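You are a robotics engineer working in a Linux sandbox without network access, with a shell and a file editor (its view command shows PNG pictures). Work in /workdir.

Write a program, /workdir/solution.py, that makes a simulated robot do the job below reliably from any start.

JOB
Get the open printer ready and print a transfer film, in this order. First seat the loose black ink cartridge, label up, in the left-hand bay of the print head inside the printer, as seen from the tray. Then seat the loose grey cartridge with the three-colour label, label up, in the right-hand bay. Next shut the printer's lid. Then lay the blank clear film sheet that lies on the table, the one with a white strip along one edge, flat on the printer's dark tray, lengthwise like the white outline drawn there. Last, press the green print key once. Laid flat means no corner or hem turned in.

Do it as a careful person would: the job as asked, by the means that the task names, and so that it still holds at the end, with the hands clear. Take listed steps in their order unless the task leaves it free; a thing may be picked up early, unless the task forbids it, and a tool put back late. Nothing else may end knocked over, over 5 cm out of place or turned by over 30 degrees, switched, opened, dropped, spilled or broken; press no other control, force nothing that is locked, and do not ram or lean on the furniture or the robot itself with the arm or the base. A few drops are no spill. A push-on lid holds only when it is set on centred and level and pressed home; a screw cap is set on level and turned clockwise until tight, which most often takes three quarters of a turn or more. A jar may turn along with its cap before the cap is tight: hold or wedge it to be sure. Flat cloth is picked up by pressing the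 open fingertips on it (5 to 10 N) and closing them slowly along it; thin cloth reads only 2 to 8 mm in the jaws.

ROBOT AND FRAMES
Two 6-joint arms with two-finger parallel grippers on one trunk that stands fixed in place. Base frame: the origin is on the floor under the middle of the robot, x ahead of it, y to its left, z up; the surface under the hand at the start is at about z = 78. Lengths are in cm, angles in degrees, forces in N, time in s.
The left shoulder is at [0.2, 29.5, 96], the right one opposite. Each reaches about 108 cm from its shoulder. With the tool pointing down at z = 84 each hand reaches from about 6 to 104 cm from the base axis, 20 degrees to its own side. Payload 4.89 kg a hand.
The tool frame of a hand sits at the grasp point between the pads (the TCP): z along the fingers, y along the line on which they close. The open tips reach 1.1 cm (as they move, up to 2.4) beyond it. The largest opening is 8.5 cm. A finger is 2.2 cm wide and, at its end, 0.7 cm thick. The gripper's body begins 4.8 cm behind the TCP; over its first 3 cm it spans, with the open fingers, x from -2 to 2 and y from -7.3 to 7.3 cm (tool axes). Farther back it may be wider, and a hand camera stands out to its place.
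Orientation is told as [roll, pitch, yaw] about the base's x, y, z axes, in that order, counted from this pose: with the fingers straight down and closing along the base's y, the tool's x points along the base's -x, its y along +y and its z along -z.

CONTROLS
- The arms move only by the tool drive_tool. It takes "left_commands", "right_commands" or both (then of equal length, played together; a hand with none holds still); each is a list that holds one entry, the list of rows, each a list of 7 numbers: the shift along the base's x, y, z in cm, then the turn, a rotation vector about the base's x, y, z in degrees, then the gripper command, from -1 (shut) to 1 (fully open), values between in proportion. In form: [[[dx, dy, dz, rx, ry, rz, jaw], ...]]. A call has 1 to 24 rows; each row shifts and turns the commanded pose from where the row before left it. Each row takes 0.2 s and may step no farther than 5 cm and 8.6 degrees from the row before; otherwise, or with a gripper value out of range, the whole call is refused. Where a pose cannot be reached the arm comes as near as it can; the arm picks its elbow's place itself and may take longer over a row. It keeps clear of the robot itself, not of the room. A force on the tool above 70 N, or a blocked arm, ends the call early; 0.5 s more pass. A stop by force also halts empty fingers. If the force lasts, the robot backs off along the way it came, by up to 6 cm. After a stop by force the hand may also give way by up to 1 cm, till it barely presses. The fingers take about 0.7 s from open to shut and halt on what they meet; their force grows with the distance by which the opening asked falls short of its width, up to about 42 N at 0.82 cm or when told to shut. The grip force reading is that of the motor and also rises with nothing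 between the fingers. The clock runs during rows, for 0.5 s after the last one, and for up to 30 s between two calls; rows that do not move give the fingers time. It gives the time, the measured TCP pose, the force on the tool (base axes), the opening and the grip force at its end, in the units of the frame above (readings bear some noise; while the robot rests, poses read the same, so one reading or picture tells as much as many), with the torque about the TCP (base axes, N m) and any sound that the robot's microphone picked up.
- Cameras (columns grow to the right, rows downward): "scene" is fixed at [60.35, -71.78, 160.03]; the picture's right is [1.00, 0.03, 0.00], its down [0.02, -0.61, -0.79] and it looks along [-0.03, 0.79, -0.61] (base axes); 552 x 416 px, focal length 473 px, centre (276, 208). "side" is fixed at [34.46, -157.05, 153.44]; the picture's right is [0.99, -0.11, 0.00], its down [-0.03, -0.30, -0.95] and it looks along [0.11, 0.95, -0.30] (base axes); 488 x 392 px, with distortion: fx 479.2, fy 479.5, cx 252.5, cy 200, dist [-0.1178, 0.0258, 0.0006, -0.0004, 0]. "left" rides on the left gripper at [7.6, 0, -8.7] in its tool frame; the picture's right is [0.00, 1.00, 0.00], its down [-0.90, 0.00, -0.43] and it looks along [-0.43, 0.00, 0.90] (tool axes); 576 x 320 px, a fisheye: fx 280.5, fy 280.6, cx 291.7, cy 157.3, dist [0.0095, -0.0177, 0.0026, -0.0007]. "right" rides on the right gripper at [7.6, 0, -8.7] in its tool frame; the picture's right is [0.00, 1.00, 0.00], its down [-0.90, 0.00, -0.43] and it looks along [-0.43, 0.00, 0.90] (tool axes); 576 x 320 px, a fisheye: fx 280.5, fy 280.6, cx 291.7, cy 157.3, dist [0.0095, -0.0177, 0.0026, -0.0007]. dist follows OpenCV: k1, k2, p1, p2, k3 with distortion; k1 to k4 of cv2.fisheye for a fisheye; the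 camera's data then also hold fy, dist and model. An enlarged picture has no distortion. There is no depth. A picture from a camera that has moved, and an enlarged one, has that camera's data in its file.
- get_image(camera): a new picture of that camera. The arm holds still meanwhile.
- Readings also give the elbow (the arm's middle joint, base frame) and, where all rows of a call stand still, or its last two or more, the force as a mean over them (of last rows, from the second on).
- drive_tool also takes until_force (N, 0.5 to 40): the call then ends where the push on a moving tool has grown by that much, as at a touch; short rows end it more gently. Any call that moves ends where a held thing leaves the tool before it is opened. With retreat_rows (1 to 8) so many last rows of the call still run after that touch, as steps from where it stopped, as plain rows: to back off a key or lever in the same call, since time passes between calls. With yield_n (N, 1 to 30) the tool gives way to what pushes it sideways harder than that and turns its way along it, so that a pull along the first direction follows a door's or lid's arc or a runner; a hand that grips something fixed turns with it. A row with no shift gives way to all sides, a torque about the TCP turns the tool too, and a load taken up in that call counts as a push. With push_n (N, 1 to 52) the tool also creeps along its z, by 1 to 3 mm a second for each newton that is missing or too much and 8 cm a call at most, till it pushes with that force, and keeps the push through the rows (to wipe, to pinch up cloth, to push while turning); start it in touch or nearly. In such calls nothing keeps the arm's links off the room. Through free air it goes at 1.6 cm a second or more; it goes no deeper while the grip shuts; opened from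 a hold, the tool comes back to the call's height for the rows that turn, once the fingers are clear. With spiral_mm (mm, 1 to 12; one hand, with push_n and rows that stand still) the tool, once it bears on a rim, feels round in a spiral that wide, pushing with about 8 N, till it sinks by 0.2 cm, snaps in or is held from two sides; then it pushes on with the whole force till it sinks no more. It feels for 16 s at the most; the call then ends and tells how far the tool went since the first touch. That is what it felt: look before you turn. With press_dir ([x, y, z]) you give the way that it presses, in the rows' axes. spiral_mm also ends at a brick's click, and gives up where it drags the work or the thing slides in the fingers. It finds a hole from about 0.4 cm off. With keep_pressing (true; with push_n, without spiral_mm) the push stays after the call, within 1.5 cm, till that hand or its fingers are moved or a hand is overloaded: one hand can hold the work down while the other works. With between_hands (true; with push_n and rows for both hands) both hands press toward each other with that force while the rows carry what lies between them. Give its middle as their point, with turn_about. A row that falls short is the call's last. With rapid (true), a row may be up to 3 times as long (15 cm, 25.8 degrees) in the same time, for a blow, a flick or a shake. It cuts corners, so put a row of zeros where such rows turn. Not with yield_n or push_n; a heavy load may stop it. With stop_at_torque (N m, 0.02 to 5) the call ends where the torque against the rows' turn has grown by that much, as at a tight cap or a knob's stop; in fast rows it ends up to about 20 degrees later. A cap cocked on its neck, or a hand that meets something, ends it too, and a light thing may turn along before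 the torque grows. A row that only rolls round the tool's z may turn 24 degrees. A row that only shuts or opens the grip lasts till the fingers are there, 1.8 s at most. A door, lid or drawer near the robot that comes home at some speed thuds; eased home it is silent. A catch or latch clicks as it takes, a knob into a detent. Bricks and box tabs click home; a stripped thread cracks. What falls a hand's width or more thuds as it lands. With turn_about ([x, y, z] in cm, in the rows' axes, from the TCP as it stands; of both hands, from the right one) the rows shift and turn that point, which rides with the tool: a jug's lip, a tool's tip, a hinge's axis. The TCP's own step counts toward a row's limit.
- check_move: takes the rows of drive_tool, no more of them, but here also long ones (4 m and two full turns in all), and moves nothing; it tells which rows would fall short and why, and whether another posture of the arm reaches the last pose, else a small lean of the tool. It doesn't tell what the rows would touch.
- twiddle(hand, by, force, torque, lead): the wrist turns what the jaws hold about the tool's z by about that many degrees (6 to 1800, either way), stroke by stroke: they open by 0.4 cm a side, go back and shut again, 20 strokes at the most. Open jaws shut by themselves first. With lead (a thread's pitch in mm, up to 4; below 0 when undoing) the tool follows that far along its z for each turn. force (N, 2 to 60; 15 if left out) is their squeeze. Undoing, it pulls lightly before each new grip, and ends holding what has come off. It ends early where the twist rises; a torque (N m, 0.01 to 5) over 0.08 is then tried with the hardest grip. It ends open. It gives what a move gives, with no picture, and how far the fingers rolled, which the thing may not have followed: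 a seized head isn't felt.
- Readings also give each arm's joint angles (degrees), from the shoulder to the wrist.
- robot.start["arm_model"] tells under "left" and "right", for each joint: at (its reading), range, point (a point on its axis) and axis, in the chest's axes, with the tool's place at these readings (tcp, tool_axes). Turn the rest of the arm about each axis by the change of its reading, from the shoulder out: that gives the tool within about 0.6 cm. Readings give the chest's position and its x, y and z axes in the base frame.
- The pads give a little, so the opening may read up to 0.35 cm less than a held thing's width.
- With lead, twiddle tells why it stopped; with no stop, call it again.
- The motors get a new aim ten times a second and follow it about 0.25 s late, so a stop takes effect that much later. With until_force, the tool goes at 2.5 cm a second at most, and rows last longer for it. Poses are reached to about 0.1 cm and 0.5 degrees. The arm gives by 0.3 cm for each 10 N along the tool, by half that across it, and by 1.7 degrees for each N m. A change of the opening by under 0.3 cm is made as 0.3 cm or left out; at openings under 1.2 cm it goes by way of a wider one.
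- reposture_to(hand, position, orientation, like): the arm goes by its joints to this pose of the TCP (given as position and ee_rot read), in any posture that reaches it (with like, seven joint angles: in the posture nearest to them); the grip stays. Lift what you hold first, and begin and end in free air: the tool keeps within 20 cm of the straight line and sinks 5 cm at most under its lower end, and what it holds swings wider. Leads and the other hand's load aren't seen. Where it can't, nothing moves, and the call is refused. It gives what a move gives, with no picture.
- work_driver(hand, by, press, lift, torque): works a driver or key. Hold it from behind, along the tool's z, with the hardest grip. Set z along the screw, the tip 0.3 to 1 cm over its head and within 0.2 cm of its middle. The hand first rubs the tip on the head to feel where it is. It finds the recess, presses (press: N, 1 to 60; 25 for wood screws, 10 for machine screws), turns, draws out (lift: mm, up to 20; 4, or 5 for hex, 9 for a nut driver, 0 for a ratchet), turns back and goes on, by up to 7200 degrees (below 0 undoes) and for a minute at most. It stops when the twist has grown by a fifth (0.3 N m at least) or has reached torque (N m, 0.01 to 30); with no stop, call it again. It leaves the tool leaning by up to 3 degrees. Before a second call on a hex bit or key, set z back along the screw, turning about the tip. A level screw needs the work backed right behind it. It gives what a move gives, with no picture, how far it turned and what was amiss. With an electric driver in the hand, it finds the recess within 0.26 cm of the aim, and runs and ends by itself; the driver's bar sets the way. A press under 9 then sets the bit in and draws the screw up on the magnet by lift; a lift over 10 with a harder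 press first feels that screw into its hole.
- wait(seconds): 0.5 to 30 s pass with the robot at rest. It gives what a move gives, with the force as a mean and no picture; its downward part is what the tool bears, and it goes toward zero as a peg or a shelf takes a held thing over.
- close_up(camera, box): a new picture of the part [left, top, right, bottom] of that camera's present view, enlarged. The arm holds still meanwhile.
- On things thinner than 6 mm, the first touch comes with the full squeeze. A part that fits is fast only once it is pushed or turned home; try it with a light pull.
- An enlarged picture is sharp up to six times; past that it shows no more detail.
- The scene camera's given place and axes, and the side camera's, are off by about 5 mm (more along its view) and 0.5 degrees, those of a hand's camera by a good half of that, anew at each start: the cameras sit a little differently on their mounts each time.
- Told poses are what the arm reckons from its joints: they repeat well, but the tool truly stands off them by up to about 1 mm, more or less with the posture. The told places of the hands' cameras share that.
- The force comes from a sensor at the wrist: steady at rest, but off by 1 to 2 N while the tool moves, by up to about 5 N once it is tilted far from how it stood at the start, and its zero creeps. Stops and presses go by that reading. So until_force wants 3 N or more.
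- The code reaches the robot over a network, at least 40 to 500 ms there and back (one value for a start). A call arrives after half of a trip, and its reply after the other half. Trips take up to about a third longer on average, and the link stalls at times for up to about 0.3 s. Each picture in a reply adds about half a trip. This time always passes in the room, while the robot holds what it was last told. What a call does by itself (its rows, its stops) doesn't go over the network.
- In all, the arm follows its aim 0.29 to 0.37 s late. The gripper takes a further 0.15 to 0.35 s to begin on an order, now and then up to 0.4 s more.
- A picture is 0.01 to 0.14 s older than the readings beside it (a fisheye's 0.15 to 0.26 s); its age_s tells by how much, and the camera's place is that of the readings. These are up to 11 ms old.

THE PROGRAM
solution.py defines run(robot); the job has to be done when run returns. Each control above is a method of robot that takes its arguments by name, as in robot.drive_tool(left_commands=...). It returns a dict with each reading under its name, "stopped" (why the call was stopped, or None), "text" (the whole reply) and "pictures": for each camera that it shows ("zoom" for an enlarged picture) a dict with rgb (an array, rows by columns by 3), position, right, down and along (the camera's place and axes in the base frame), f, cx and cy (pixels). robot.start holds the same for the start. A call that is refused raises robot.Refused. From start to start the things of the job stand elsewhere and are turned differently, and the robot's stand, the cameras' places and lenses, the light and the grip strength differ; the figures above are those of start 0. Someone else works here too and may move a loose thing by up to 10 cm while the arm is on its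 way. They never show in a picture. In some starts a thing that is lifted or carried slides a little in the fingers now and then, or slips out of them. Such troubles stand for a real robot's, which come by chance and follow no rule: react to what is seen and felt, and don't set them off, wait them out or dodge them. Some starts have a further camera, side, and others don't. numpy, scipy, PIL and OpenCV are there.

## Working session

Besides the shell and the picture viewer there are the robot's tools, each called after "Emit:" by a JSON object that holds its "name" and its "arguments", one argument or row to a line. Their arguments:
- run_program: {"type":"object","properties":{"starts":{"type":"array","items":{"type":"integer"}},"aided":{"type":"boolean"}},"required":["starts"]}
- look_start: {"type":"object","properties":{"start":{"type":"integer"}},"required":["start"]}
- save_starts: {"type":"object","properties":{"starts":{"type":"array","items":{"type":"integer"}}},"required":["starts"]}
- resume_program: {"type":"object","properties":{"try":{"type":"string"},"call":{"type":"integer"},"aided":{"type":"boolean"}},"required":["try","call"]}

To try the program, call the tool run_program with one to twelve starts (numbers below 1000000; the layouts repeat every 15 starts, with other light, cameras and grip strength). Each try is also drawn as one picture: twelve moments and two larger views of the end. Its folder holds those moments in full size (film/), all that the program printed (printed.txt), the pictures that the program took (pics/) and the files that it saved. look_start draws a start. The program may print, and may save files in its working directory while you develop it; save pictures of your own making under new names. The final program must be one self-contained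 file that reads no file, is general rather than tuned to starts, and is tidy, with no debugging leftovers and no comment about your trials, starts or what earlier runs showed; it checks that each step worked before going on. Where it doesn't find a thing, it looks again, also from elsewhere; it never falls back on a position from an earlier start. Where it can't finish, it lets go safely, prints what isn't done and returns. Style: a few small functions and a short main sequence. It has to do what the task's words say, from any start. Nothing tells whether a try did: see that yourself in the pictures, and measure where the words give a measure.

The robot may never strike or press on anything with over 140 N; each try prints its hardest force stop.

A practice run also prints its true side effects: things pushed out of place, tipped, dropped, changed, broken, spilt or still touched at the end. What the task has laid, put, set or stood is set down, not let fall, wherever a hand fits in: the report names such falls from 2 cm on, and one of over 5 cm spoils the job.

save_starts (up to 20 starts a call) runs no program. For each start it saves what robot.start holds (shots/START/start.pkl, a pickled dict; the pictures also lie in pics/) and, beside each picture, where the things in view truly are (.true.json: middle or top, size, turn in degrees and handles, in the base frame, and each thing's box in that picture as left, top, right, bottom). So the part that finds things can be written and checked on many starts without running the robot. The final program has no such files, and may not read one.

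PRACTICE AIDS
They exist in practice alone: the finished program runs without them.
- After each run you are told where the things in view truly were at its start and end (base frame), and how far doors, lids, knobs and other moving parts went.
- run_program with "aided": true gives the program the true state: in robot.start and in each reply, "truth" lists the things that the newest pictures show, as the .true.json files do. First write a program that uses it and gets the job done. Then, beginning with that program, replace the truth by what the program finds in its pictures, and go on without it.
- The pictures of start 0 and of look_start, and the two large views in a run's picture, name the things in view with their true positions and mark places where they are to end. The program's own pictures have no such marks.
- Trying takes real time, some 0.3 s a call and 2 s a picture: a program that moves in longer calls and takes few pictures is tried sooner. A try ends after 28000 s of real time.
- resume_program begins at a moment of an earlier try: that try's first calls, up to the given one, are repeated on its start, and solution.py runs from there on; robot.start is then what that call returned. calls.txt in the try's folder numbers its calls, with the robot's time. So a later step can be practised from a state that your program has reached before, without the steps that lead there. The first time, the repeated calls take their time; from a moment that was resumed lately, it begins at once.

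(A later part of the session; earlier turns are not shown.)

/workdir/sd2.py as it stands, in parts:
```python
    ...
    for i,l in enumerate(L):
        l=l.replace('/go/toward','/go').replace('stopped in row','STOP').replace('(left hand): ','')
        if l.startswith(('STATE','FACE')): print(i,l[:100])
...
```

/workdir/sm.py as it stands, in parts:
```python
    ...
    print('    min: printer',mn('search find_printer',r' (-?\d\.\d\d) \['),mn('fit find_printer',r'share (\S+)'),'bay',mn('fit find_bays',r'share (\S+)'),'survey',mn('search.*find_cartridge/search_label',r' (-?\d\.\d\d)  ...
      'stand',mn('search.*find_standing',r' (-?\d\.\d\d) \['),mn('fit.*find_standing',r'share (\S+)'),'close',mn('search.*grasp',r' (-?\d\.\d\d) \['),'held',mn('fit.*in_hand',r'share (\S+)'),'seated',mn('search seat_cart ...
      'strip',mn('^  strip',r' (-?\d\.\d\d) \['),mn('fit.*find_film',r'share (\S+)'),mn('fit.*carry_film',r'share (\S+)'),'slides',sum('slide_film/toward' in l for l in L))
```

Emit:
{"name": "run_program", "arguments": {
  "starts": [25,32,33,34,35,36,37,38,39,40,41,42],
  "aided": true
}}

```text
start 25: the program ran to its end; ended at 481 s after 223 calls; force stops 0; side effects: none; picture: runs/021_start25/film.png
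truly, at the start (base frame, cm): black ink cartridge middle [45.7, 34.9, 80.9], turned 90.0 degrees; black cartridge bay top [89.8, 18.0, 84.0], turned -90.0 degrees; colour ink cartridge middle [42.7, 47.6, 80.9], turned -16.0 degrees; colour cartridge bay top [89.8, 11.0, 84.0], turned -90.0 degrees; printer lid middle [101.0, 4.0, 101.8], turned to 105.0 degrees (shut 0.0, open 105.0); blank film middle [35.0, 4.0, 78.0], its own corners [[45.5, -10.9, 78.0], [24.5, -10.9, 78.0], [24.5, 18.8, 78.0], [45.5, 18.8, 78.0]], 100% lying open; printer tray top [68.5, 4.0, 81.5], turned -90.0 degrees; print key middle [62.0, -13.3, 83.1], slid to -0.0 (shut 0.0, open 0.2)
truly, at the end (base frame, cm): black ink cartridge middle [89.7, 18.0, 86.9], turned -90.0 degrees; colour ink cartridge middle [89.9, 11.0, 86.9], turned -90.0 degrees; colour cartridge bay top [89.8, 11.0, 84.0], turned -90.0 degrees; printer lid middle [90.4, 4.0, 92.4], turned to -0.0 degrees (shut 0.0, open 105.0); blank film middle [68.7, 3.9, 81.5], its own corners [[53.9, -6.6, 81.5], [53.8, 14.4, 81.5], [83.5, 14.5, 81.5], [83.6, -6.5, 81.5]], 100% lying open; printer tray top [68.6, 4.0, 81.5], turned -90.0 degrees; print key middle [62.0, -13.3, 83.1], slid to -0.0 (shut 0.0, open 0.2); printer tray middle [68.6, 4.0, 81.1], slid to 0.08 (shut 0.0, open 34.8); power key middle [55.0, -13.3, 83.1], slid to -0.0 (shut 0.0, open 0.2); clean key middle [69.0, -13.3, 83.1], slid to -0.0 (shut 0.0, open 0.2); plant spray bottle trigger middle [76.4, 32.0, 96.0], turned to -0.0 degrees (shut 0.0, open 20.0); print head middle [91.8, 14.5, 84.7], slid to 0.0 (shut 0.0, open 21.0); plant spray bottle middle [79.5, 32.0, 89.2], turned 0.0 degrees; dryer switch middle [65.5, -30.5, 83.6], turned to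 -11.0 degrees (shut -11.0, open 11.0); craft dryer middle [66.5, -30.5, 80.6], turned -90.0 degrees
truly, parts that move: printer lid turns from 0 (shut) to 105 (open) degrees: 105 at the start, -0 to 105 on the way, -0 at the end; print key slides from 0 (shut) to 2 (open) mm: -0 at the start, -0 to 1.3 on the way, -0 at the end; printer tray slides from 0 (shut) to 348 (open) mm: 0 at the start, 0 to 275.3 on the way, 0.8 at the end; plant spray bottle trigger turns from 0 (shut) to 20 (open) degrees: -0 at the start, -0 to -0 on the way, -0 at the end; clean key slides from 0 (shut) to 2 (open) mm: -0 at the start, -0 to -0 on the way, -0 at the end; power key slides from 0 (shut) to 2 (open) mm: -0 at the start, -0 to -0 on the way, -0 at the end; print head slides from 0 (shut) to 210 (open) mm: 0 at the start, 0 to 160.8 on the way, 0 at the end; dryer switch turns from -11 (shut) to 11 (open) degrees: -11 at the start, -11 to -11 on the way, -11 at the end
The film is printed.

start 32: the program ran to its end; ended at 754 s after 339 calls; force stops 0; side effects: none; picture: runs/021_start32/film.png
truly, at the start (base frame, cm): black ink cartridge middle [40.1, 35.0, 80.9], turned -22.0 degrees; black cartridge bay top [84.8, 13.0, 84.0], turned -90.0 degrees; colour ink cartridge middle [36.1, 16.7, 80.9], turned -33.0 degrees; colour cartridge bay top [84.8, 6.0, 84.0], turned -90.0 degrees; printer lid middle [96.0, -1.0, 101.8], turned to 105.0 degrees (shut 0.0, open 105.0); blank film middle [30.0, -1.0, 78.0], its own corners [[40.5, -15.9, 78.0], [19.5, -15.9, 78.0], [19.5, 13.8, 78.0], [40.5, 13.8, 78.0]], 100% lying open; printer tray top [63.5, -1.0, 81.5], turned -90.0 degrees; print key middle [57.0, -18.3, 83.1], slid to -0.0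 (shut 0.0, open 0.2)
truly, at the end (base frame, cm): black ink cartridge middle [84.9, 12.9, 86.9], turned -90.0 degrees; black cartridge bay top [84.8, 12.9, 84.0], turned -90.0 degrees; colour ink cartridge middle [84.8, 6.0, 86.9], turned -90.0 degrees; colour cartridge bay top [84.8, 5.9, 84.0], turned -90.0 degrees; printer lid middle [85.4, -1.0, 92.4], turned to -0.0 degrees (shut 0.0, open 105.0); blank film middle [63.5, -1.1, 81.5], its own corners [[48.6, -11.6, 81.5], [48.7, 9.4, 81.5], [78.4, 9.3, 81.5], [78.3, -11.7, 81.5]], 100% lying open; printer tray top [63.6, -1.0, 81.5], turned -90.0 degrees; print key middle [57.0, -18.3, 83.1], slid to -0.0 (shut 0.0, open 0.2); printer tray middle [63.6, -1.0, 81.1], slid to 0.06 (shut 0.0, open 34.8); power key middle [50.0, -18.3, 83.1], slid to -0.0 (shut 0.0, open 0.2); clean key middle [64.0, -18.3, 83.1], slid to -0.0 (shut 0.0, open 0.2); plant spray bottle trigger middle [71.4, 27.0, 96.0], turned to -0.0 degrees (shut 0.0, open 20.0); print head middle [86.8, 9.4, 84.7], slid to 0.04 (shut 0.0, open 21.0); plant spray bottle middle [74.5, 27.0, 89.2], turned 0.0 degrees; dryer switch middle [60.5, -35.5, 83.6], turned to -11.0 degrees (shut -11.0, open 11.0); craft dryer middle [61.5, -35.5, 80.6], turned -90.0 degrees
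truly, parts that move: printer lid turns from 0 (shut) to 105 (open) degrees: 105 at the start, -0 to 105 on the way, -0 at the end; print key slides from 0 (shut) to 2 (open) mm: -0 at the start, -0 to 1.4 on the way, -0 at the end; plant spray bottle trigger turns from 0 (shut) to 20 (open) degrees: -0 at the start, -0 to -0 on the way, -0 at the end; printer tray slides from 0 (shut) to 348 (open) mm: 0 at the start, 0 to 276.1 on the way, 0.6 at the end; clean key slides from 0 (shut) to 2 (open) mm: -0 at the start, -0 to -0 on the way, -0 at the end; power key slides from 0 (shut) to 2 (open) mm: -0 at the start, -0 to -0 on the way, -0 at the end; print head slides from 0 (shut) to 210 (open) mm: 0 at the start, 0 to 138.6 on the way, 0.4 at the end; dryer switch turns from -11 (shut) to 11 (open) degrees: -11 at the start, -11 to -11 on the way, -11 at the end
seat_cartridge: the hand was stopped: stopped in row 5 (left hand): th
seat_cartridge: the hand was stopped: stopped in row 10 (left hand): t
The film is printed.

start 33: the program ran to its end; ended at 507 s after 249 calls; force stops 0; side effects: none; picture: runs/021_start33/film.png
truly, at the start (base frame, cm): black ink cartridge middle [39.3, 17.4, 80.9], turned 171.0 degrees; black cartridge bay top [84.8, 13.0, 84.0], turned -90.0 degrees; colour ink cartridge middle [33.0, 37.3, 80.9], turned -112.0 degrees; colour cartridge bay top [84.8, 6.0, 84.0], turned -90.0 degrees; printer lid middle [96.0, -1.0, 101.8], turned to 105.0 degrees (shut 0.0, open 105.0); blank film middle [30.0, -1.0, 78.0], its own corners [[40.5, -15.8, 78.0], [19.5, -15.8, 78.0], [19.5, 13.8, 78.0], [40.5, 13.8, 78.0]], 100% lying open; printer tray top [63.5, -1.0, 81.5], turned -90.0 degrees; print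 key middle [57.0, -18.2, 83.1], slid to -0.0 (shut 0.0, open 0.2); plant spray bottle trigger middle [71.4, 27.0, 96.0], turned to -0.0 degrees (shut 0.0, open 20.0)
truly, at the end (base frame, cm): black ink cartridge middle [84.7, 12.9, 86.9], turned -90.0 degrees; black cartridge bay top [84.8, 13.0, 84.0], turned -90.0 degrees; colour ink cartridge middle [84.7, 5.9, 86.9], turned -90.0 degrees; colour cartridge bay top [84.8, 6.0, 84.0], turned -90.0 degrees; printer lid middle [85.4, -1.0, 92.4], turned to -0.0 degrees (shut 0.0, open 105.0); blank film middle [63.6, -1.2, 81.5], its own corners [[48.8, -11.7, 81.5], [48.7, 9.3, 81.5], [78.4, 9.4, 81.5], [78.5, -11.6, 81.5]], 100% lying open; printer tray top [63.6, -1.0, 81.5], turned -90.0 degrees; print key middle [57.0, -18.2, 83.1], slid to -0.0 (shut 0.0, open 0.2); printer tray middle [63.6, -1.0, 81.1], slid to 0.06 (shut 0.0, open 34.8); power key middle [50.0, -18.2, 83.1], slid to -0.0 (shut 0.0, open 0.2); clean key middle [64.0, -18.2, 83.1], slid to -0.0 (shut 0.0, open 0.2); plant spray bottle trigger middle [71.4, 27.0, 96.0], turned to -0.0 degrees (shut 0.0, open 20.0); plant spray bottle middle [74.5, 27.0, 89.2], turned 0.0 degrees; print head middle [86.8, 9.5, 84.7], slid to 0.04 (shut 0.0, open 21.0); dryer switch middle [60.5, -35.5, 83.6], turned to -11.0 degrees (shut -11.0, open 11.0); craft dryer middle [61.5, -35.5, 80.6], turned -90.0 degrees
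truly, parts that move: printer lid turns from 0 (shut) to 105 (open) degrees: 105 at the start, -0 to 105 on the way, -0 at the end; print key slides from 0 (shut) to 2 (open) mm: -0 at the start, -0 to 1.3 on the way, -0 at the end; plant spray bottle trigger turns from 0 (shut) to 20 (open) degrees: -0 at the start, -0 to -0 on the way, -0 at the end; printer tray slides from 0 (shut) to 348 (open) mm: 0 at the start, 0 to 268.2 on the way, 0.6 at the end; clean key slides from 0 (shut) to 2 (open) mm: -0 at the start, -0 to -0 on the way, -0 at the end; power key slides from 0 (shut) to 2 (open) mm: -0 at the start, -0 to -0 on the way, -0 at the end; print head slides from 0 (shut) to 210 (open) mm: 0 at the start, 0 to 209.7 on the way, 0.4 at the end; dryer switch turns from -11 (shut) to 11 (open) degrees: -11 at the start, -11 to -11 on the way, -11 at the end
seat_cartridge: the hand was stopped: stopped in row 17 (left hand): t
The film is printed.

start 34: the program ran to its end; ended at 448 s after 220 calls; force stops 0; side effects: none; picture: runs/021_start34/film.png
truly, at the start (base frame, cm): black ink cartridge middle [49.0, 25.0, 80.9], turned -90.0 degrees; black cartridge bay top [89.8, 13.0, 84.0], turned -90.0 degrees; colour ink cartridge middle [47.3, 43.7, 80.9], turned 173.0 degrees; colour cartridge bay top [89.8, 6.0, 84.0], turned -90.0 degrees; printer lid middle [101.0, -1.0, 101.8], turned to 105.0 degrees (shut 0.0, open 105.0); blank film middle [35.0, -1.0, 78.0], its own corners [[45.5, -15.9, 78.0], [24.5, -15.9, 78.0], [24.5, 13.8, 78.0], [45.5, 13.8, 78.0]], 100% lying open; printer tray top [68.5, -1.0, 81.5], turned -90.0 degrees; print key middle [62.0, -18.3, 83.1], slid to -0.0 (shut 0.0, open 0.2)
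truly, at the end (base frame, cm): black ink cartridge middle [89.7, 13.0, 86.9], turned -90.0 degrees; black cartridge bay top [89.8, 13.0, 84.0], turned -90.0 degrees; colour ink cartridge middle [89.9, 6.0, 86.9], turned -90.0 degrees; colour cartridge bay top [89.8, 6.0, 84.0], turned -90.0 degrees; printer lid middle [90.4, -1.0, 92.4], turned to -0.0 degrees (shut 0.0, open 105.0); blank film middle [45.0, -2.6, 79.5], its own corners [[51.4, -19.0, 83.0], [32.3, -15.3, 78.0], [37.8, 13.9, 78.0], [56.5, 10.1, 84.8]], 97% lying open; printer tray top [68.7, -1.0, 81.5], turned -90.0 degrees; print key middle [62.0, -18.3, 83.1], slid to -0.0 (shut 0.0, open 0.2); printer tray middle [68.7, -1.0, 81.1], slid to 0.24 (shut 0.0, open 34.8); plant spray bottle trigger middle [76.4, 27.0, 96.0], turned to -0.0 degrees (shut 0.0, open 20.0); power key middle [55.0, -18.3, 83.1], slid to -0.0 (shut 0.0, open 0.2); clean key middle [69.0, -18.3, 83.1], slid to -0.0 (shut 0.0, open 0.2); plant spray bottle middle [79.5, 27.0, 89.2], turned 0.0 degrees; print head middle [91.8, 9.5, 84.7], slid to 0.01 (shut 0.0, open 21.0); round brush middle [79.3, 35.8, 88.9], turned -17.0 degrees; flat brush middle [78.0, 40.8, 89.0], turned -158.0 degrees
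truly, parts that move: printer lid turns from 0 (shut) to 105 (open) degrees: 105 at the start, -0 to 105 on the way, -0 at the end; print key slides from 0 (shut) to 2 (open) mm: -0 at the start, -0 to -0 on the way, -0 at the end; plant spray bottle trigger turns from 0 (shut) to 20 (open) degrees: -0 at the start, -0 to -0 on the way, -0 at the end; printer tray slides from 0 (shut) to 348 (open) mm: 0 at the start, 0 to 2.4 on the way, 2.4 at the end; clean key slides from 0 (shut) to 2 (open) mm: -0 at the start, -0 to -0 on the way, -0 at the end; power key slides from 0 (shut) to 2 (open) mm: -0 at the start, -0 to -0 on the way, -0 at the end; print head slides from 0 (shut) to 210 (open) mm: 0 at the start, 0 to 0.1 on the way, 0.1 at the end; dryer switch turns from -11 (shut) to 11 (open) degrees: -11 at the start, -11 to -11 on the way, -11 at the end
lay_film: the hand was stopped: stopped in row 11 (left hand): the hel
lay_film: the film is no longer where it was
lay_film: the film is no longer where it was
lay_film: the hand was stopped: stopped in row 11 (left hand): the hel
Not done: lay the film on the tray, press the print key, see the print through

start 35: the program ran to its end; ended at 438 s after 221 calls; force stops 0; side effects: none; picture: runs/021_start35/film.png
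truly, at the start (base frame, cm): black ink cartridge middle [45.5, 27.0, 80.9], turned 20.0 degrees; black cartridge bay top [89.8, 18.0, 84.0], turned -90.0 degrees; colour ink cartridge middle [31.8, 19.5, 80.9], turned -94.0 degrees; colour cartridge bay top [89.8, 11.0, 84.0], turned -90.0 degrees; printer lid middle [101.0, 4.0, 101.8], turned to 105.0 degrees (shut 0.0, open 105.0); blank film middle [35.0, 4.0, 78.0], its own corners [[45.5, -10.9, 78.0], [24.5, -10.8, 78.0], [24.5, 18.9, 78.0], [45.5, 18.8, 78.0]], 100% lying open; printer tray top [68.5, 4.0, 81.5], turned -90.0 degrees; print key middle [62.0, -13.3, 83.1], slid to -0.0 (shut 0.0, open 0.2)
truly, at the end (base frame, cm): black ink cartridge middle [89.9, 18.0, 86.9], turned -90.0 degrees; colour ink cartridge middle [89.8, 11.0, 86.9], turned -90.0 degrees; colour cartridge bay top [89.8, 10.9, 84.0], turned -90.0 degrees; printer lid middle [90.4, 4.0, 92.4], turned to -0.0 degrees (shut 0.0, open 105.0); blank film middle [68.7, 4.1, 81.5], its own corners [[53.7, -6.3, 81.5], [54.0, 14.7, 81.5], [83.7, 14.4, 81.5], [83.4, -6.6, 81.5]], 100% lying open; printer tray top [68.6, 4.0, 81.5], turned -90.0 degrees; print key middle [62.0, -13.3, 83.1], slid to -0.0 (shut 0.0, open 0.2); printer tray middle [68.6, 4.0, 81.1], slid to 0.08 (shut 0.0, open 34.8); power key middle [55.0, -13.3, 83.1], slid to -0.0 (shut 0.0, open 0.2); clean key middle [69.0, -13.3, 83.1], slid to -0.0 (shut 0.0, open 0.2); plant spray bottle trigger middle [76.4, 32.0, 96.0], turned to -0.0 degrees (shut 0.0, open 20.0); plant spray bottle middle [79.5, 32.0, 89.2], turned 0.0 degrees; print head middle [91.8, 14.4, 84.7], slid to 0.04 (shut 0.0, open 21.0); dryer switch middle [65.5, -30.5, 83.6], turned to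 -11.0 degrees (shut -11.0, open 11.0); craft dryer middle [66.5, -30.5, 80.6], turned -90.0 degrees
truly, parts that move: printer lid turns from 0 (shut) to 105 (open) degrees: 105 at the start, -0 to 105 on the way, -0 at the end; print key slides from 0 (shut) to 2 (open) mm: -0 at the start, -0 to 1.1 on the way, -0 at the end; printer tray slides from 0 (shut) to 348 (open) mm: 0 at the start, 0 to 273.4 on the way, 0.8 at the end; plant spray bottle trigger turns from 0 (shut) to 20 (open) degrees: -0 at the start, -0 to -0 on the way, -0 at the end; clean key slides from 0 (shut) to 2 (open) mm: -0 at the start, -0 to -0 on the way, -0 at the end; power key slides from 0 (shut) to 2 (open) mm: -0 at the start, -0 to -0 on the way, -0 at the end; print head slides from 0 (shut) to 210 (open) mm: 0 at the start, 0 to 209.5 on the way, 0.4 at the end; dryer switch turns from -11 (shut) to 11 (open) degrees: -11 at the start, -11 to -11 on the way, -11 at the end
The film is printed.

start 36: the program ran to its end; ended at 475 s after 191 calls; force stops 0; side effects: none; picture: runs/021_start36/film.png
truly, at the start (base frame, cm): black ink cartridge middle [33.1, 25.5, 80.9], turned 137.0 degrees; black cartridge bay top [84.8, 18.0, 84.0], turned -90.0 degrees; colour ink cartridge middle [25.5, 25.1, 80.9], turned 134.0 degrees; colour cartridge bay top [84.8, 11.0, 84.0], turned -90.0 degrees; printer lid middle [96.0, 4.0, 101.8], turned to 105.0 degrees (shut 0.0, open 105.0); blank film middle [30.0, 4.0, 78.0], its own corners [[40.5, -10.8, 78.0], [19.5, -10.8, 78.0], [19.5, 18.8, 78.0], [40.5, 18.8, 78.0]], 100% lying open; printer tray top [63.5, 4.0, 81.5], turned -90.0 degrees; print key middle [57.0, -13.2, 83.1], slid to -0.0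 (shut 0.0, open 0.2)
truly, at the end (base frame, cm): black ink cartridge middle [73.6, 12.6, 82.8], turned -93.0 degrees; black cartridge bay top [84.8, 18.0, 84.0], turned -90.0 degrees; colour ink cartridge middle [25.5, 25.1, 80.9], turned 134.0 degrees; colour cartridge bay top [84.8, 11.0, 84.0], turned -90.0 degrees; printer lid middle [96.0, 4.0, 101.8], turned to 105.0 degrees (shut 0.0, open 105.0); blank film middle [30.0, 4.0, 78.0], its own corners [[40.5, -10.8, 78.0], [19.5, -10.8, 78.0], [19.5, 18.8, 78.0], [40.5, 18.8, 78.0]], 100% lying open; printer tray top [63.5, 4.0, 81.5], turned -90.0 degrees; print key middle [57.0, -13.2, 83.1], slid to -0.0 (shut 0.0, open 0.2); printer tray middle [63.5, 4.0, 81.1], slid to 0.0 (shut 0.0, open 34.8); plant spray bottle trigger middle [71.4, 32.0, 96.0], turned to -0.0 degrees (shut 0.0, open 20.0); power key middle [50.0, -13.2, 83.1], slid to -0.0 (shut 0.0, open 0.2); clean key middle [64.0, -13.2, 83.1], slid to -0.0 (shut 0.0, open 0.2); plant spray bottle middle [74.5, 32.0, 89.2], turned 0.0 degrees; print head middle [86.8, 14.5, 84.7], slid to 0.0 (shut 0.0, open 21.0); round brush middle [74.3, 40.8, 88.9], turned -17.0 degrees; flat brush middle [73.0, 45.8, 89.0], turned -158.0 degrees
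truly, parts that move: printer lid turns from 0 (shut) to 105 (open) degrees: 105 at the start, 105 to 105 on the way, 105 at the end; print key slides from 0 (shut) to 2 (open) mm: -0 at the start, -0 to -0 on the way, -0 at the end; plant spray bottle trigger turns from 0 (shut) to 20 (open) degrees: -0 at the start, -0 to -0 on the way, -0 at the end; printer tray slides from 0 (shut) to 348 (open) mm: 0 at the start, 0 to 0 on the way, 0 at the end; clean key slides from 0 (shut) to 2 (open) mm: -0 at the start, -0 to -0 on the way, -0 at the end; power key slides from 0 (shut) to 2 (open) mm: -0 at the start, -0 to -0 on the way, -0 at the end; print head slides from 0 (shut) to 210 (open) mm: 0 at the start, 0 to 0 on the way, 0 at the end; dryer switch turns from -11 (shut) to 11 (open) degrees: -11 at the start, -11 to -11 on the way, -11 at the end
seat_cartridge: the hand was stopped: stopped in row 1 (left hand): th
seat_cartridge: the fingers met something on their way down
seat_cartridge: the fingers met something on their way down
seat_cartridge: the fingers met something on their way down
seat_cartridge: the fingers met something on their way down
seat_cartridge: the fingers met something on their way down
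Not done: seat the black cartridge, seat the colour cartridge, shut the lid, lay

start 37: the program ran to its end; ended at 412 s after 220 calls; force stops 0; side effects: none; picture: runs/021_start37/film.png
truly, at the start (base frame, cm): black ink cartridge middle [38.4, 34.8, 80.9], turned 7.0 degrees; black cartridge bay top [84.8, 18.0, 84.0], turned -90.0 degrees; colour ink cartridge middle [30.4, 24.2, 80.9], turned -58.0 degrees; colour cartridge bay top [84.8, 11.0, 84.0], turned -90.0 degrees; printer lid middle [96.0, 4.0, 101.8], turned to 105.0 degrees (shut 0.0, open 105.0); blank film middle [30.0, 4.0, 78.0], its own corners [[40.5, -10.9, 78.0], [19.5, -10.9, 78.0], [19.5, 18.8, 78.0], [40.5, 18.8, 78.0]], 100% lying open; printer tray top [63.5, 4.0, 81.5], turned -90.0 degrees; print key middle [57.0, -13.3, 83.1], slid to -0.0 (shut 0.0, open 0.2); power key middle [50.0, -13.3, 83.1], slid to -0.0 (shut 0.0, open 0.2)
truly, at the end (base frame, cm): black ink cartridge middle [84.7, 18.0, 86.9], turned -90.0 degrees; colour ink cartridge middle [84.8, 11.0, 86.9], turned -90.0 degrees; colour cartridge bay top [84.8, 10.9, 84.0], turned -90.0 degrees; printer lid middle [85.4, 4.0, 92.4], turned to -0.0 degrees (shut 0.0, open 105.0); blank film middle [63.7, 3.9, 81.5], its own corners [[48.9, -6.7, 81.5], [48.8, 14.3, 81.5], [78.5, 14.5, 81.5], [78.6, -6.5, 81.5]], 100% lying open; printer tray top [63.6, 4.0, 81.5], turned -90.0 degrees; print key middle [57.0, -13.3, 83.1], slid to -0.0 (shut 0.0, open 0.2); printer tray middle [63.6, 4.0, 81.1], slid to 0.08 (shut 0.0, open 34.8); power key middle [50.0, -13.3, 83.1], slid to -0.0 (shut 0.0, open 0.2); clean key middle [64.0, -13.3, 83.1], slid to -0.0 (shut 0.0, open 0.2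); plant spray bottle trigger middle [71.4, 32.0, 96.0], turned to -0.0 degrees (shut 0.0, open 20.0); plant spray bottle middle [74.5, 32.0, 89.2], turned 0.0 degrees; print head middle [86.8, 14.4, 84.7], slid to 0.04 (shut 0.0, open 21.0); dryer switch middle [60.5, -30.5, 83.6], turned to -11.0 degrees (shut -11.0, open 11.0); craft dryer middle [61.5, -30.5, 80.6], turned -90.0 degrees
truly, parts that move: printer lid turns from 0 (shut) to 105 (open) degrees: 105 at the start, -0 to 105 on the way, -0 at the end; print key slides from 0 (shut) to 2 (open) mm: -0 at the start, -0 to 1.4 on the way, -0 at the end; power key slides from 0 (shut) to 2 (open) mm: -0 at the start, -0 to -0 on the way, -0 at the end; plant spray bottle trigger turns from 0 (shut) to 20 (open) degrees: -0 at the start, -0 to -0 on the way, -0 at the end; printer tray slides from 0 (shut) to 348 (open) mm: 0 at the start, 0 to 269.8 on the way, 0.8 at the end; clean key slides from 0 (shut) to 2 (open) mm: -0 at the start, -0 to -0 on the way, -0 at the end; print head slides from 0 (shut) to 210 (open) mm: 0 at the start, 0 to 209.8 on the way, 0.4 at the end; dryer switch turns from -11 (shut) to 11 (open) degrees: -11 at the start, -11 to -11 on the way, -11 at the end
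The film is printed.

start 38: the program ran to its end; ended at 418 s after 224 calls; force stops 0; side effects: none; picture: runs/021_start38/film.png
truly, at the start (base frame, cm): black ink cartridge middle [41.5, 28.3, 80.9], turned -84.0 degrees; black cartridge bay top [84.8, 13.0, 84.0], turned -90.0 degrees; colour ink cartridge middle [34.5, 36.3, 80.9], turned -95.0 degrees; colour cartridge bay top [84.8, 6.0, 84.0], turned -90.0 degrees; printer lid middle [96.0, -1.0, 101.8], turned to 105.0 degrees (shut 0.0, open 105.0); blank film middle [30.0, -1.0, 78.0], its own corners [[40.5, -15.9, 78.0], [19.5, -15.9, 78.0], [19.5, 13.8, 78.0], [40.5, 13.8, 78.0]], 100% lying open; printer tray top [63.5, -1.0, 81.5], turned -90.0 degrees; print key middle [57.0, -18.3, 83.1], slid to -0.0 (shut 0.0, open 0.2); power key middle [50.0, -18.3, 83.1], slid to -0.0 (shut 0.0, open 0.2)
truly, at the end (base frame, cm): black ink cartridge middle [84.8, 13.0, 86.9], turned -90.0 degrees; colour ink cartridge middle [84.8, 6.0, 86.9], turned -90.0 degrees; colour cartridge bay top [84.8, 5.9, 84.0], turned -90.0 degrees; printer lid middle [85.4, -1.0, 92.4], turned to -0.0 degrees (shut 0.0, open 105.0); blank film middle [63.8, -1.1, 81.5], its own corners [[48.9, -11.6, 81.5], [48.9, 9.4, 81.5], [78.6, 9.5, 81.5], [78.6, -11.5, 81.5]], 100% lying open; printer tray top [63.6, -1.0, 81.5], turned -90.0 degrees; print key middle [57.0, -18.3, 83.1], slid to -0.0 (shut 0.0, open 0.2); printer tray middle [63.6, -1.0, 81.1], slid to 0.08 (shut 0.0, open 34.8); power key middle [50.0, -18.3, 83.1], slid to -0.0 (shut 0.0, open 0.2); clean key middle [64.0, -18.3, 83.1], slid to -0.0 (shut 0.0, open 0.2); plant spray bottle trigger middle [71.4, 27.0, 96.0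], turned to -0.0 degrees (shut 0.0, open 20.0); plant spray bottle middle [74.5, 27.0, 89.2], turned 0.0 degrees; print head middle [86.8, 9.4, 84.7], slid to 0.04 (shut 0.0, open 21.0); dryer switch middle [60.5, -35.5, 83.6], turned to -11.0 degrees (shut -11.0, open 11.0); craft dryer middle [61.5, -35.5, 80.6], turned -90.0 degrees
truly, parts that move: printer lid turns from 0 (shut) to 105 (open) degrees: 105 at the start, -0 to 105 on the way, -0 at the end; print key slides from 0 (shut) to 2 (open) mm: -0 at the start, -0 to 1.3 on the way, -0 at the end; power key slides from 0 (shut) to 2 (open) mm: -0 at the start, -0 to -0 on the way, -0 at the end; plant spray bottle trigger turns from 0 (shut) to 20 (open) degrees: -0 at the start, -0 to -0 on the way, -0 at the end; printer tray slides from 0 (shut) to 348 (open) mm: 0 at the start, 0 to 282.2 on the way, 0.8 at the end; clean key slides from 0 (shut) to 2 (open) mm: -0 at the start, -0 to -0 on the way, -0 at the end; print head slides from 0 (shut) to 210 (open) mm: 0 at the start, 0 to 209.8 on the way, 0.4 at the end; dryer switch turns from -11 (shut) to 11 (open) degrees: -11 at the start, -11 to -11 on the way, -11 at the end
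The film is printed.

start 39: the program ran to its end; ended at 452 s after 214 calls; force stops 0; side effects: none; picture: runs/021_start39/film.png
truly, at the start (base frame, cm): black ink cartridge middle [38.9, 30.7, 80.9], turned 93.0 degrees; black cartridge bay top [84.8, 13.0, 84.0], turned -90.0 degrees; colour ink cartridge middle [36.9, 22.9, 80.9], turned -158.0 degrees; colour cartridge bay top [84.8, 6.0, 84.0], turned -90.0 degrees; printer lid middle [96.0, -1.0, 101.8], turned to 105.0 degrees (shut 0.0, open 105.0); blank film middle [30.0, -1.0, 78.0], its own corners [[40.5, -15.9, 78.0], [19.5, -15.9, 78.0], [19.5, 13.8, 78.0], [40.5, 13.8, 78.0]], 100% lying open; printer tray top [63.5, -1.0, 81.5], turned -90.0 degrees; print key middle [57.0, -18.3, 83.1], slid to -0.0 (shut 0.0, open 0.2); plant spray bottle trigger middle [71.4, 27.0, 96.0], turned to -0.0 degrees (shut 0.0, open 20.0); power key middle [50.0, -18.3, 83.1], slid to -0.0 (shut 0.0, open 0.2)
truly, at the end (base frame, cm): black ink cartridge middle [84.7, 13.0, 86.9], turned -90.0 degrees; black cartridge bay top [84.8, 12.9, 84.0], turned -90.0 degrees; colour ink cartridge middle [84.8, 6.0, 86.9], turned -90.0 degrees; colour cartridge bay top [84.8, 5.9, 84.0], turned -90.0 degrees; printer lid middle [85.4, -1.0, 92.4], turned to -0.0 degrees (shut 0.0, open 105.0); blank film middle [64.0, -0.8, 81.5], its own corners [[49.1, -11.2, 81.5], [49.2, 9.8, 81.5], [78.9, 9.7, 81.5], [78.8, -11.3, 81.5]], 100% lying open; printer tray top [63.6, -1.0, 81.5], turned -90.0 degrees; print key middle [57.0, -18.3, 83.1], slid to -0.0 (shut 0.0, open 0.2); printer tray middle [63.6, -1.0, 81.1], slid to 0.06 (shut 0.0, open 34.8); power key middle [50.0, -18.3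, 83.1], slid to -0.0 (shut 0.0, open 0.2); clean key middle [64.0, -18.3, 83.1], slid to -0.0 (shut 0.0, open 0.2); plant spray bottle trigger middle [71.4, 27.0, 96.0], turned to -0.0 degrees (shut 0.0, open 20.0); print head middle [86.8, 9.4, 84.7], slid to 0.04 (shut 0.0, open 21.0); plant spray bottle middle [74.5, 27.0, 89.2], turned 0.0 degrees; dryer switch middle [60.5, -35.5, 83.6], turned to -11.0 degrees (shut -11.0, open 11.0); craft dryer middle [61.5, -35.5, 80.6], turned -90.0 degrees
truly, parts that move: printer lid turns from 0 (shut) to 105 (open) degrees: 105 at the start, -0 to 105 on the way, -0 at the end; print key slides from 0 (shut) to 2 (open) mm: -0 at the start, -0 to 1.4 on the way, -0 at the end; plant spray bottle trigger turns from 0 (shut) to 20 (open) degrees: -0 at the start, -0 to -0 on the way, -0 at the end; power key slides from 0 (shut) to 2 (open) mm: -0 at the start, -0 to -0 on the way, -0 at the end; printer tray slides from 0 (shut) to 348 (open) mm: 0 at the start, 0 to 273.2 on the way, 0.6 at the end; clean key slides from 0 (shut) to 2 (open) mm: -0 at the start, -0 to -0 on the way, -0 at the end; print head slides from 0 (shut) to 210 (open) mm: 0 at the start, 0 to 201.3 on the way, 0.4 at the end; dryer switch turns from -11 (shut) to 11 (open) degrees: -11 at the start, -11 to -11 on the way, -11 at the end
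The film is printed.

start 40: the program ran to its end; ended at 430 s after 223 calls; force stops 0; side effects: none; picture: runs/021_start40/film.png
truly, at the start (base frame, cm): black ink cartridge middle [45.7, 34.9, 80.9], turned 90.0 degrees; black cartridge bay top [89.8, 18.0, 84.0], turned -90.0 degrees; colour ink cartridge middle [42.7, 47.6, 80.9], turned -16.0 degrees; colour cartridge bay top [89.8, 11.0, 84.0], turned -90.0 degrees; printer lid middle [101.0, 4.0, 101.8], turned to 105.0 degrees (shut 0.0, open 105.0); blank film middle [35.0, 4.0, 78.0], its own corners [[45.5, -10.8, 78.0], [24.5, -10.8, 78.0], [24.5, 18.8, 78.0], [45.5, 18.8, 78.0]], 100% lying open; printer tray top [68.5, 4.0, 81.5], turned -90.0 degrees; print key middle [62.0, -13.2, 83.1], slid to -0.0 (shut 0.0, open 0.2); power key middle [55.0, -13.2, 83.1], slid to -0.0 (shut 0.0, open 0.2)
truly, at the end (base frame, cm): black ink cartridge middle [89.7, 17.9, 86.9], turned -90.0 degrees; colour ink cartridge middle [89.9, 10.9, 86.9], turned -90.0 degrees; colour cartridge bay top [89.8, 11.0, 84.0], turned -90.0 degrees; printer lid middle [90.4, 4.0, 92.4], turned to -0.0 degrees (shut 0.0, open 105.0); blank film middle [68.4, 3.9, 81.5], its own corners [[53.6, -6.6, 81.5], [53.6, 14.4, 81.5], [83.3, 14.4, 81.5], [83.3, -6.6, 81.5]], 100% lying open; printer tray top [68.6, 4.0, 81.5], turned -90.0 degrees; print key middle [62.0, -13.2, 83.1], slid to -0.0 (shut 0.0, open 0.2); printer tray middle [68.6, 4.0, 81.1], slid to 0.07 (shut 0.0, open 34.8); power key middle [55.0, -13.2, 83.1], slid to -0.0 (shut 0.0, open 0.2); clean key middle [69.0, -13.2, 83.1], slid to -0.0 (shut 0.0, open 0.2); plant spray bottle trigger middle [76.4, 32.0, 96.0],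 turned to -0.0 degrees (shut 0.0, open 20.0); plant spray bottle middle [79.5, 32.0, 89.2], turned 0.0 degrees; print head middle [91.8, 14.5, 84.7], slid to 0.04 (shut 0.0, open 21.0); dryer switch middle [65.5, -30.5, 83.6], turned to -11.0 degrees (shut -11.0, open 11.0); craft dryer middle [66.5, -30.5, 80.6], turned -90.0 degrees
truly, parts that move: printer lid turns from 0 (shut) to 105 (open) degrees: 105 at the start, -0 to 105 on the way, -0 at the end; print key slides from 0 (shut) to 2 (open) mm: -0 at the start, -0 to 1.5 on the way, -0 at the end; power key slides from 0 (shut) to 2 (open) mm: -0 at the start, -0 to -0 on the way, -0 at the end; printer tray slides from 0 (shut) to 348 (open) mm: 0 at the start, 0 to 268.4 on the way, 0.7 at the end; plant spray bottle trigger turns from 0 (shut) to 20 (open) degrees: -0 at the start, -0 to -0 on the way, -0 at the end; clean key slides from 0 (shut) to 2 (open) mm: -0 at the start, -0 to -0 on the way, -0 at the end; print head slides from 0 (shut) to 210 (open) mm: 0 at the start, 0 to 209.5 on the way, 0.4 at the end; dryer switch turns from -11 (shut) to 11 (open) degrees: -11 at the start, -11 to -11 on the way, -11 at the end
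The film is printed.

start 41: the program ran to its end; ended at 433 s after 220 calls; force stops 0; side effects: none; picture: runs/021_start41/film.png
truly, at the start (base frame, cm): black ink cartridge middle [41.1, 34.8, 80.9], turned 141.0 degrees; black cartridge bay top [84.8, 18.0, 84.0], turned -90.0 degrees; colour ink cartridge middle [33.8, 19.3, 80.9], turned -128.0 degrees; colour cartridge bay top [84.8, 11.0, 84.0], turned -90.0 degrees; printer lid middle [96.0, 4.0, 101.8], turned to 105.0 degrees (shut 0.0, open 105.0); blank film middle [30.0, 3.9, 78.0], its own corners [[40.5, -10.9, 78.0], [19.5, -10.9, 78.0], [19.5, 18.8, 78.0], [40.5, 18.8, 78.0]], 100% lying open; printer tray top [63.5, 4.0, 81.5], turned -90.0 degrees; print key middle [57.0, -13.2, 83.1], slid to -0.0 (shut 0.0, open 0.2); power key middle [50.0, -13.2, 83.1], slid to -0.0 (shut 0.0, open 0.2); clean key middle [64.0, -13.2, 83.1], slid to -0.0 (shut 0.0, open 0.2); dryer switch middle [60.5, -30.5, 83.6], turned to -11.0 degrees (shut -11.0, open 11.0)
truly, at the end (base frame, cm): black ink cartridge middle [84.8, 18.1, 86.9], turned -90.0 degrees; black cartridge bay top [84.8, 18.0, 84.0], turned -90.0 degrees; colour ink cartridge middle [84.7, 11.1, 86.9], turned -90.0 degrees; colour cartridge bay top [84.8, 11.0, 84.0], turned -90.0 degrees; printer lid middle [85.4, 4.0, 92.4], turned to -0.0 degrees (shut 0.0, open 105.0); blank film middle [63.6, 4.0, 81.5], its own corners [[48.8, -6.7, 81.5], [48.6, 14.3, 81.5], [78.3, 14.6, 81.5], [78.5, -6.4, 81.5]], 100% lying open; printer tray top [63.6, 4.0, 81.5], turned -90.0 degrees; print key middle [57.0, -13.2, 83.1], slid to -0.0 (shut 0.0, open 0.2); printer tray middle [63.6, 4.0, 81.1], slid to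 0.07 (shut 0.0, open 34.8); power key middle [50.0, -13.2, 83.1], slid to -0.0 (shut 0.0, open 0.2); clean key middle [64.0, -13.2, 83.1], slid to -0.0 (shut 0.0, open 0.2); plant spray bottle trigger middle [71.4, 32.0, 96.0], turned to -0.0 degrees (shut 0.0, open 20.0); plant spray bottle middle [74.5, 32.0, 89.2], turned 0.0 degrees; print head middle [86.8, 14.5, 84.7], slid to 0.0 (shut 0.0, open 21.0); dryer switch middle [60.5, -30.5, 83.6], turned to -11.0 degrees (shut -11.0, open 11.0); craft dryer middle [61.5, -30.5, 80.6], turned -90.0 degrees
truly, parts that move: printer lid turns from 0 (shut) to 105 (open) degrees: 105 at the start, -0 to 105 on the way, -0 at the end; print key slides from 0 (shut) to 2 (open) mm: -0 at the start, -0 to 1.3 on the way, -0 at the end; power key slides from 0 (shut) to 2 (open) mm: -0 at the start, -0 to -0 on the way, -0 at the end; clean key slides from 0 (shut) to 2 (open) mm: -0 at the start, -0 to -0 on the way, -0 at the end; dryer switch turns from -11 (shut) to 11 (open) degrees: -11 at the start, -11 to -11 on the way, -11 at the end; plant spray bottle trigger turns from 0 (shut) to 20 (open) degrees: -0 at the start, -0 to -0 on the way, -0 at the end; printer tray slides from 0 (shut) to 348 (open) mm: 0 at the start, 0 to 275.4 on the way, 0.7 at the end; print head slides from 0 (shut) to 210 (open) mm: 0 at the start, 0 to 209.8 on the way, 0 at the end
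The film is printed.

start 42: the program ran to its end; ended at 479 s after 220 calls; force stops 0; side effects: none; picture: runs/021_start42/film.png
truly, at the start (base frame, cm): black ink cartridge middle [40.4, 32.1, 80.9], turned -135.0 degrees; black cartridge bay top [84.8, 13.0, 84.0], turned -90.0 degrees; colour ink cartridge middle [30.5, 37.4, 80.9], turned 24.0 degrees; colour cartridge bay top [84.8, 6.0, 84.0], turned -90.0 degrees; printer lid middle [96.0, -1.0, 101.8], turned to 105.0 degrees (shut 0.0, open 105.0); blank film middle [30.0, -1.0, 78.0], its own corners [[40.5, -15.9, 78.0], [19.5, -15.9, 78.0], [19.5, 13.8, 78.0], [40.5, 13.8, 78.0]], 100% lying open; printer tray top [63.5, -1.0, 81.5], turned -90.0 degrees; print key middle [57.0, -18.3, 83.1], slid to -0.0 (shut 0.0, open 0.2); plant spray bottle trigger middle [71.4, 27.0, 96.0], turned to -0.0 degrees (shut 0.0, open 20.0); lamp arm middle [90.3, 38.7, 122.6], turned to 0.0 degrees (shut 0.0, open 80.0); round brush middle [74.3, 35.8, 88.9], turned -17.0 degrees
truly, at the end (base frame, cm): black ink cartridge middle [84.7, 13.0, 86.9], turned -90.0 degrees; colour ink cartridge middle [84.7, 5.9, 86.9], turned -90.0 degrees; colour cartridge bay top [84.8, 6.0, 84.0], turned -90.0 degrees; printer lid middle [85.4, -1.0, 92.4], turned to -0.0 degrees (shut 0.0, open 105.0); blank film middle [63.6, -1.0, 81.5], its own corners [[48.8, -11.5, 81.5], [48.7, 9.5, 81.5], [78.4, 9.6, 81.5], [78.5, -11.4, 81.5]], 100% lying open; printer tray top [63.6, -1.0, 81.5], turned -90.0 degrees; print key middle [57.0, -18.3, 83.1], slid to -0.0 (shut 0.0, open 0.2); printer tray middle [63.6, -1.0, 81.1], slid to 0.08 (shut 0.0, open 34.8); power key middle [50.0, -18.3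, 83.1], slid to -0.0 (shut 0.0, open 0.2); clean key middle [64.0, -18.3, 83.1], slid to -0.0 (shut 0.0, open 0.2); plant spray bottle trigger middle [71.4, 27.0, 96.0], turned to -0.0 degrees (shut 0.0, open 20.0); print head middle [86.8, 9.5, 84.7], slid to 0.01 (shut 0.0, open 21.0); plant spray bottle middle [74.5, 27.0, 89.2], turned 0.0 degrees; dryer switch middle [60.5, -35.5, 83.6], turned to -11.0 degrees (shut -11.0, open 11.0); craft dryer middle [61.5, -35.5, 80.6], turned -90.0 degrees
truly, parts that move: printer lid turns from 0 (shut) to 105 (open) degrees: 105 at the start, -0 to 105 on the way, -0 at the end; print key slides from 0 (shut) to 2 (open) mm: -0 at the start, -0 to 1.3 on the way, -0 at the end; plant spray bottle trigger turns from 0 (shut) to 20 (open) degrees: -0 at the start, -0 to -0 on the way, -0 at the end; lamp arm turns from 0 (shut) to 80 (open) degrees: 0 at the start, 0 to 0 on the way, 0 at the end; printer tray slides from 0 (shut) to 348 (open) mm: 0 at the start, 0 to 280.6 on the way, 0.8 at the end; clean key slides from 0 (shut) to 2 (open) mm: -0 at the start, -0 to -0 on the way, -0 at the end; power key slides from 0 (shut) to 2 (open) mm: -0 at the start, -0 to -0 on the way, -0 at the end; print head slides from 0 (shut) to 210 (open) mm: 0 at the start, 0 to 209.8 on the way, 0.1 at the end
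The film is printed.
```

```bash
cd /workdir && sed -i 's/search seat_cartridge\/search_label/search.*is_seated/' sm.py; grep "lay_film\|^!!\|  strip" runs/021_start34/log.txt | grep -v "look/toward" | sed "s/('black.*('blank/(/; s/lay_film\///; s/go\/toward/go/; s/j7.*stopped/stopped/" | cut -c1-150; echo; grep -n "stand_up\|^!!\|thing left" runs/021_start36/log.txt | head -9 | cut -c1-200; grep PIC runs/021_start36/log.txt | tail -1 | cut -c1-140
```

```text
  PIC 40 find_film ( ', [35.0, -1.0, 78.0], None, None)
  strip 0.99 [34.87 13.46 77.92] [0. 0. 0.]
  fit find_film [34.8  13.42 77.92] [0.   0.   0.03] share 1.00 
carry_film/press_on/go t 358.1 [34.76, -0.88, 92.92] [0.3, 0.3, 0.1] F [-0.7, 0.8, 0.6] w 8.52 j7 41.2 
carry_film/press_on/go t 359.8 [34.86, -0.95, 80.45] [0.2, -0.1, 0.1] F [0.1, 0.8, 0.8] w 8.52 j7 41.3 
carry_film/press_on/touch/toward t 362.1 [34.92, -0.97, 79.41] [0.1, -0.3, 0.1] F [-0.1, 1.9, 11.6] w 7.68 stopped in row 7 (left hand): the force on 
  PIC 41 carry_film ( ', [35.0, -1.1, 78.0], None, None)
  fit carry_film [34.88 13.55 77.92] [ 0.    0.   -0.37] share 0.82 
carry_film/grip t 365.4 [34.88, -0.98, 79.26] [0.0, -0.1, 0.1] F [-0.2, 1.4, 4.5] w 8.16 j7 41.2 
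carry_film/grip t 370.3 [34.88, -1.0, 80.34] [-0.4, -0.5, -0.1] F [0.7, -0.7, 6.0] w 3.4 j7 41.1 
carry_film/go t 374.5 [34.84, -0.96, 98.15] [-0.3, -0.4, 0.0] F [-0.3, 0.6, -0.3] w 3.4 j7 41.1 
carry_film/go t 377.5 [49.92, -0.97, 98.24] [-0.2, 0.0, -40.3] F [-0.1, 0.6, 0.2] w 3.36 stopped in row 11 (left hand): the held thing left the tool; 
!! lay_film: the hand was stopped: stopped in row 11 (left hand): the held thing left the tool; the commanded pose is now the measured one
  PIC 42 find_film ( ', [44.6, -1.3, 79.4], None, None)
  strip 0.94 [54.47 10.19 77.92] [  0.   0. 158.]
  fit find_film [54.54 10.31 77.92] [  0.     0.   156.93] share 0.98 
carry_film/press_on/go t 389.9 [48.82, -2.84, 92.86] [-0.3, 0.4, -23.3] F [0.1, 1.1, 0.7] w 8.52 j7 10.5 
carry_film/press_on/go t 391.7 [48.99, -2.8, 80.84] [0.7, -0.5, -22.9] F [-3.8, 4.4, 9.1] w 8.6 j7 11.1 
carry_film/press_on/touch/toward t 393.0 [48.95, -2.9, 80.88] [0.8, -0.5, -22.6] F [-1.9, 1.4, 4.1] w 8.56 stopped in row 2 (left hand): the force on 
  PIC 43 carry_film ( ', [44.1, -1.6, 78.9], None, None)
  fit carry_film [54.69 10.12 77.92] [  0.     0.   -20.93] share 0.25 
!! lay_film: the film is no longer where it was
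  PIC 44 find_film ( ', [44.0, -1.4, 79.2], None, None)
  strip 0.92 [52.84 10.85 77.92] [  0.   0. 158.]
  fit find_film [52.81 10.68 77.92] [  0.     0.   158.61] share 0.98 
carry_film/press_on/go t 408.2 [47.67, -2.69, 92.93] [0.1, 0.0, -21.3] F [0.1, 0.9, -0.3] w 8.52 j7 13.1 
carry_film/press_on/go t 409.9 [47.55, -2.67, 80.49] [0.1, 0.0, -21.3] F [-0.4, 0.4, 0.5] w 8.52 j7 13.1 
carry_film/press_on/touch/toward t 412.2 [47.62, -2.74, 79.2] [0.0, -0.1, -21.5] F [-0.7, 0.6, 4.2] w 8.21 stopped in row 7 (left hand): the force on 
  PIC 45 carry_film ( ', [43.4, -1.4, 78.9], None, None)
  fit carry_film [52.29 11.28 77.92] [  0.     0.   -17.57] share 0.36 
!! lay_film: the film is no longer where it was
  PIC 46 find_film ( ', [43.6, -1.4, 79.0], None, None)
  strip 0.95 [48.91 12.09 77.92] [  0.   0. 160.]
  fit find_film [48.85 12.11 77.92] [  0.     0.   158.73] share 0.98 
carry_film/press_on/go t 427.2 [43.55, -1.33, 92.95] [0.1, 0.1, -21.2] F [-0.5, 0.7, 0.7] w 8.45 j7 14.4 
carry_film/press_on/go t 429.0 [43.73, -1.24, 80.48] [0.0, 0.0, -21.2] F [-0.2, 0.6, 0.2] w 8.45 j7 14.2 
carry_film/press_on/touch/toward t 431.3 [43.62, -1.22, 79.12] [0.0, -0.1, -21.2] F [-0.4, 0.5, 1.6] w 8.45 stopped in row 7 (left hand): the force on
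  PIC 47 carry_film ( ', [43.4, -1.4, 78.9], None, None)
  fit carry_film [48.87 12.42 77.92] [  0.     0.   -20.06] share 0.45 
carry_film/grip t 434.6 [43.63, -1.22, 79.1] [0.0, -0.1, -21.2] F [-1.0, 1.3, 5.2] w 8.47 j7 14.3 
carry_film/grip t 439.3 [43.67, -1.27, 80.33] [-0.1, -0.2, -21.2] F [0.6, -0.3, 6.1] w 3.44 j7 14.3 
carry_film/go t 442.2 [43.62, -1.25, 91.85] [-0.1, -0.1, -21.1] F [-0.6, 0.5, -0.5] w 3.4 stopped in row 11 (left hand): the held thing left the tool;
!! lay_film: the hand was stopped: stopped in row 11 (left hand): the held thing left the tool; the commanded pose is now the measured one
!! Not done: lay the film on the tray, press the print key, see the print through

68:seat_cartridge/carry_to_bay/go/toward t 122.2 [74.57, 15.89, 92.32] [0.4, 2.2, 0.0] F [0.1, 0.3, -0.2] w 0.0 j7 10.3 stopped in row 1 (left hand): the held thing left the tool; the commanded pose i
69:!! seat_cartridge: the hand was stopped: stopped in row 1 (left hand): the held thing left the tool; the commanded pose is now the measured one
95:seat_cartridge/stand_up/take/go/toward t 187.2 [73.6, 12.69, 95.78] [0.2, 0.0, -90.2] F [0.7, 0.2, 0.6] w 6.45 j7 -77.2 
96:seat_cartridge/stand_up/take/go/toward t 188.4 [73.49, 12.66, 87.25] [-0.1, 0.1, -90.1] F [0.5, 0.3, 0.4] w 6.45 j7 -77.1 
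97:seat_cartridge/stand_up/take/touch/toward t 189.8 [73.49, 12.66, 86.77] [0.2, 0.1, -90.1] F [-2.0, 0.3, 1.9] w 6.4 j7 -77.0 stopped in row 4 (left hand): the force on the tool changed by as much as
98:!! seat_cartridge: the fingers met something on their way down
124:seat_cartridge/stand_up/take/go/toward t 257.3 [73.61, 12.65, 95.76] [0.1, -0.1, -89.9] F [0.2, 0.1, 0.3] w 6.45 j7 -76.9 
125:seat_cartridge/stand_up/take/go/toward t 259.4 [73.47, 12.67, 87.35] [0.1, -0.1, -89.8] F [0.6, 0.4, 0.4] w 6.45 j7 -76.8 
126:seat_cartridge/stand_up/take/touch/toward t 260.9 [73.41, 12.73, 86.72] [0.3, -0.1, -89.8] F [-1.8, -0.1, 2.0] w 6.45 j7 -76.8 stopped in row 4 (left hand): the force on the tool changed by as muc
  PIC 50 seat_cartridge/find_cartridge/look_round ('black ', [73.6, 12.6, 82.8], -93.0, 90) ('colour', [25.5, 25.1, 80.9], 134.0, 0) ('blank
```

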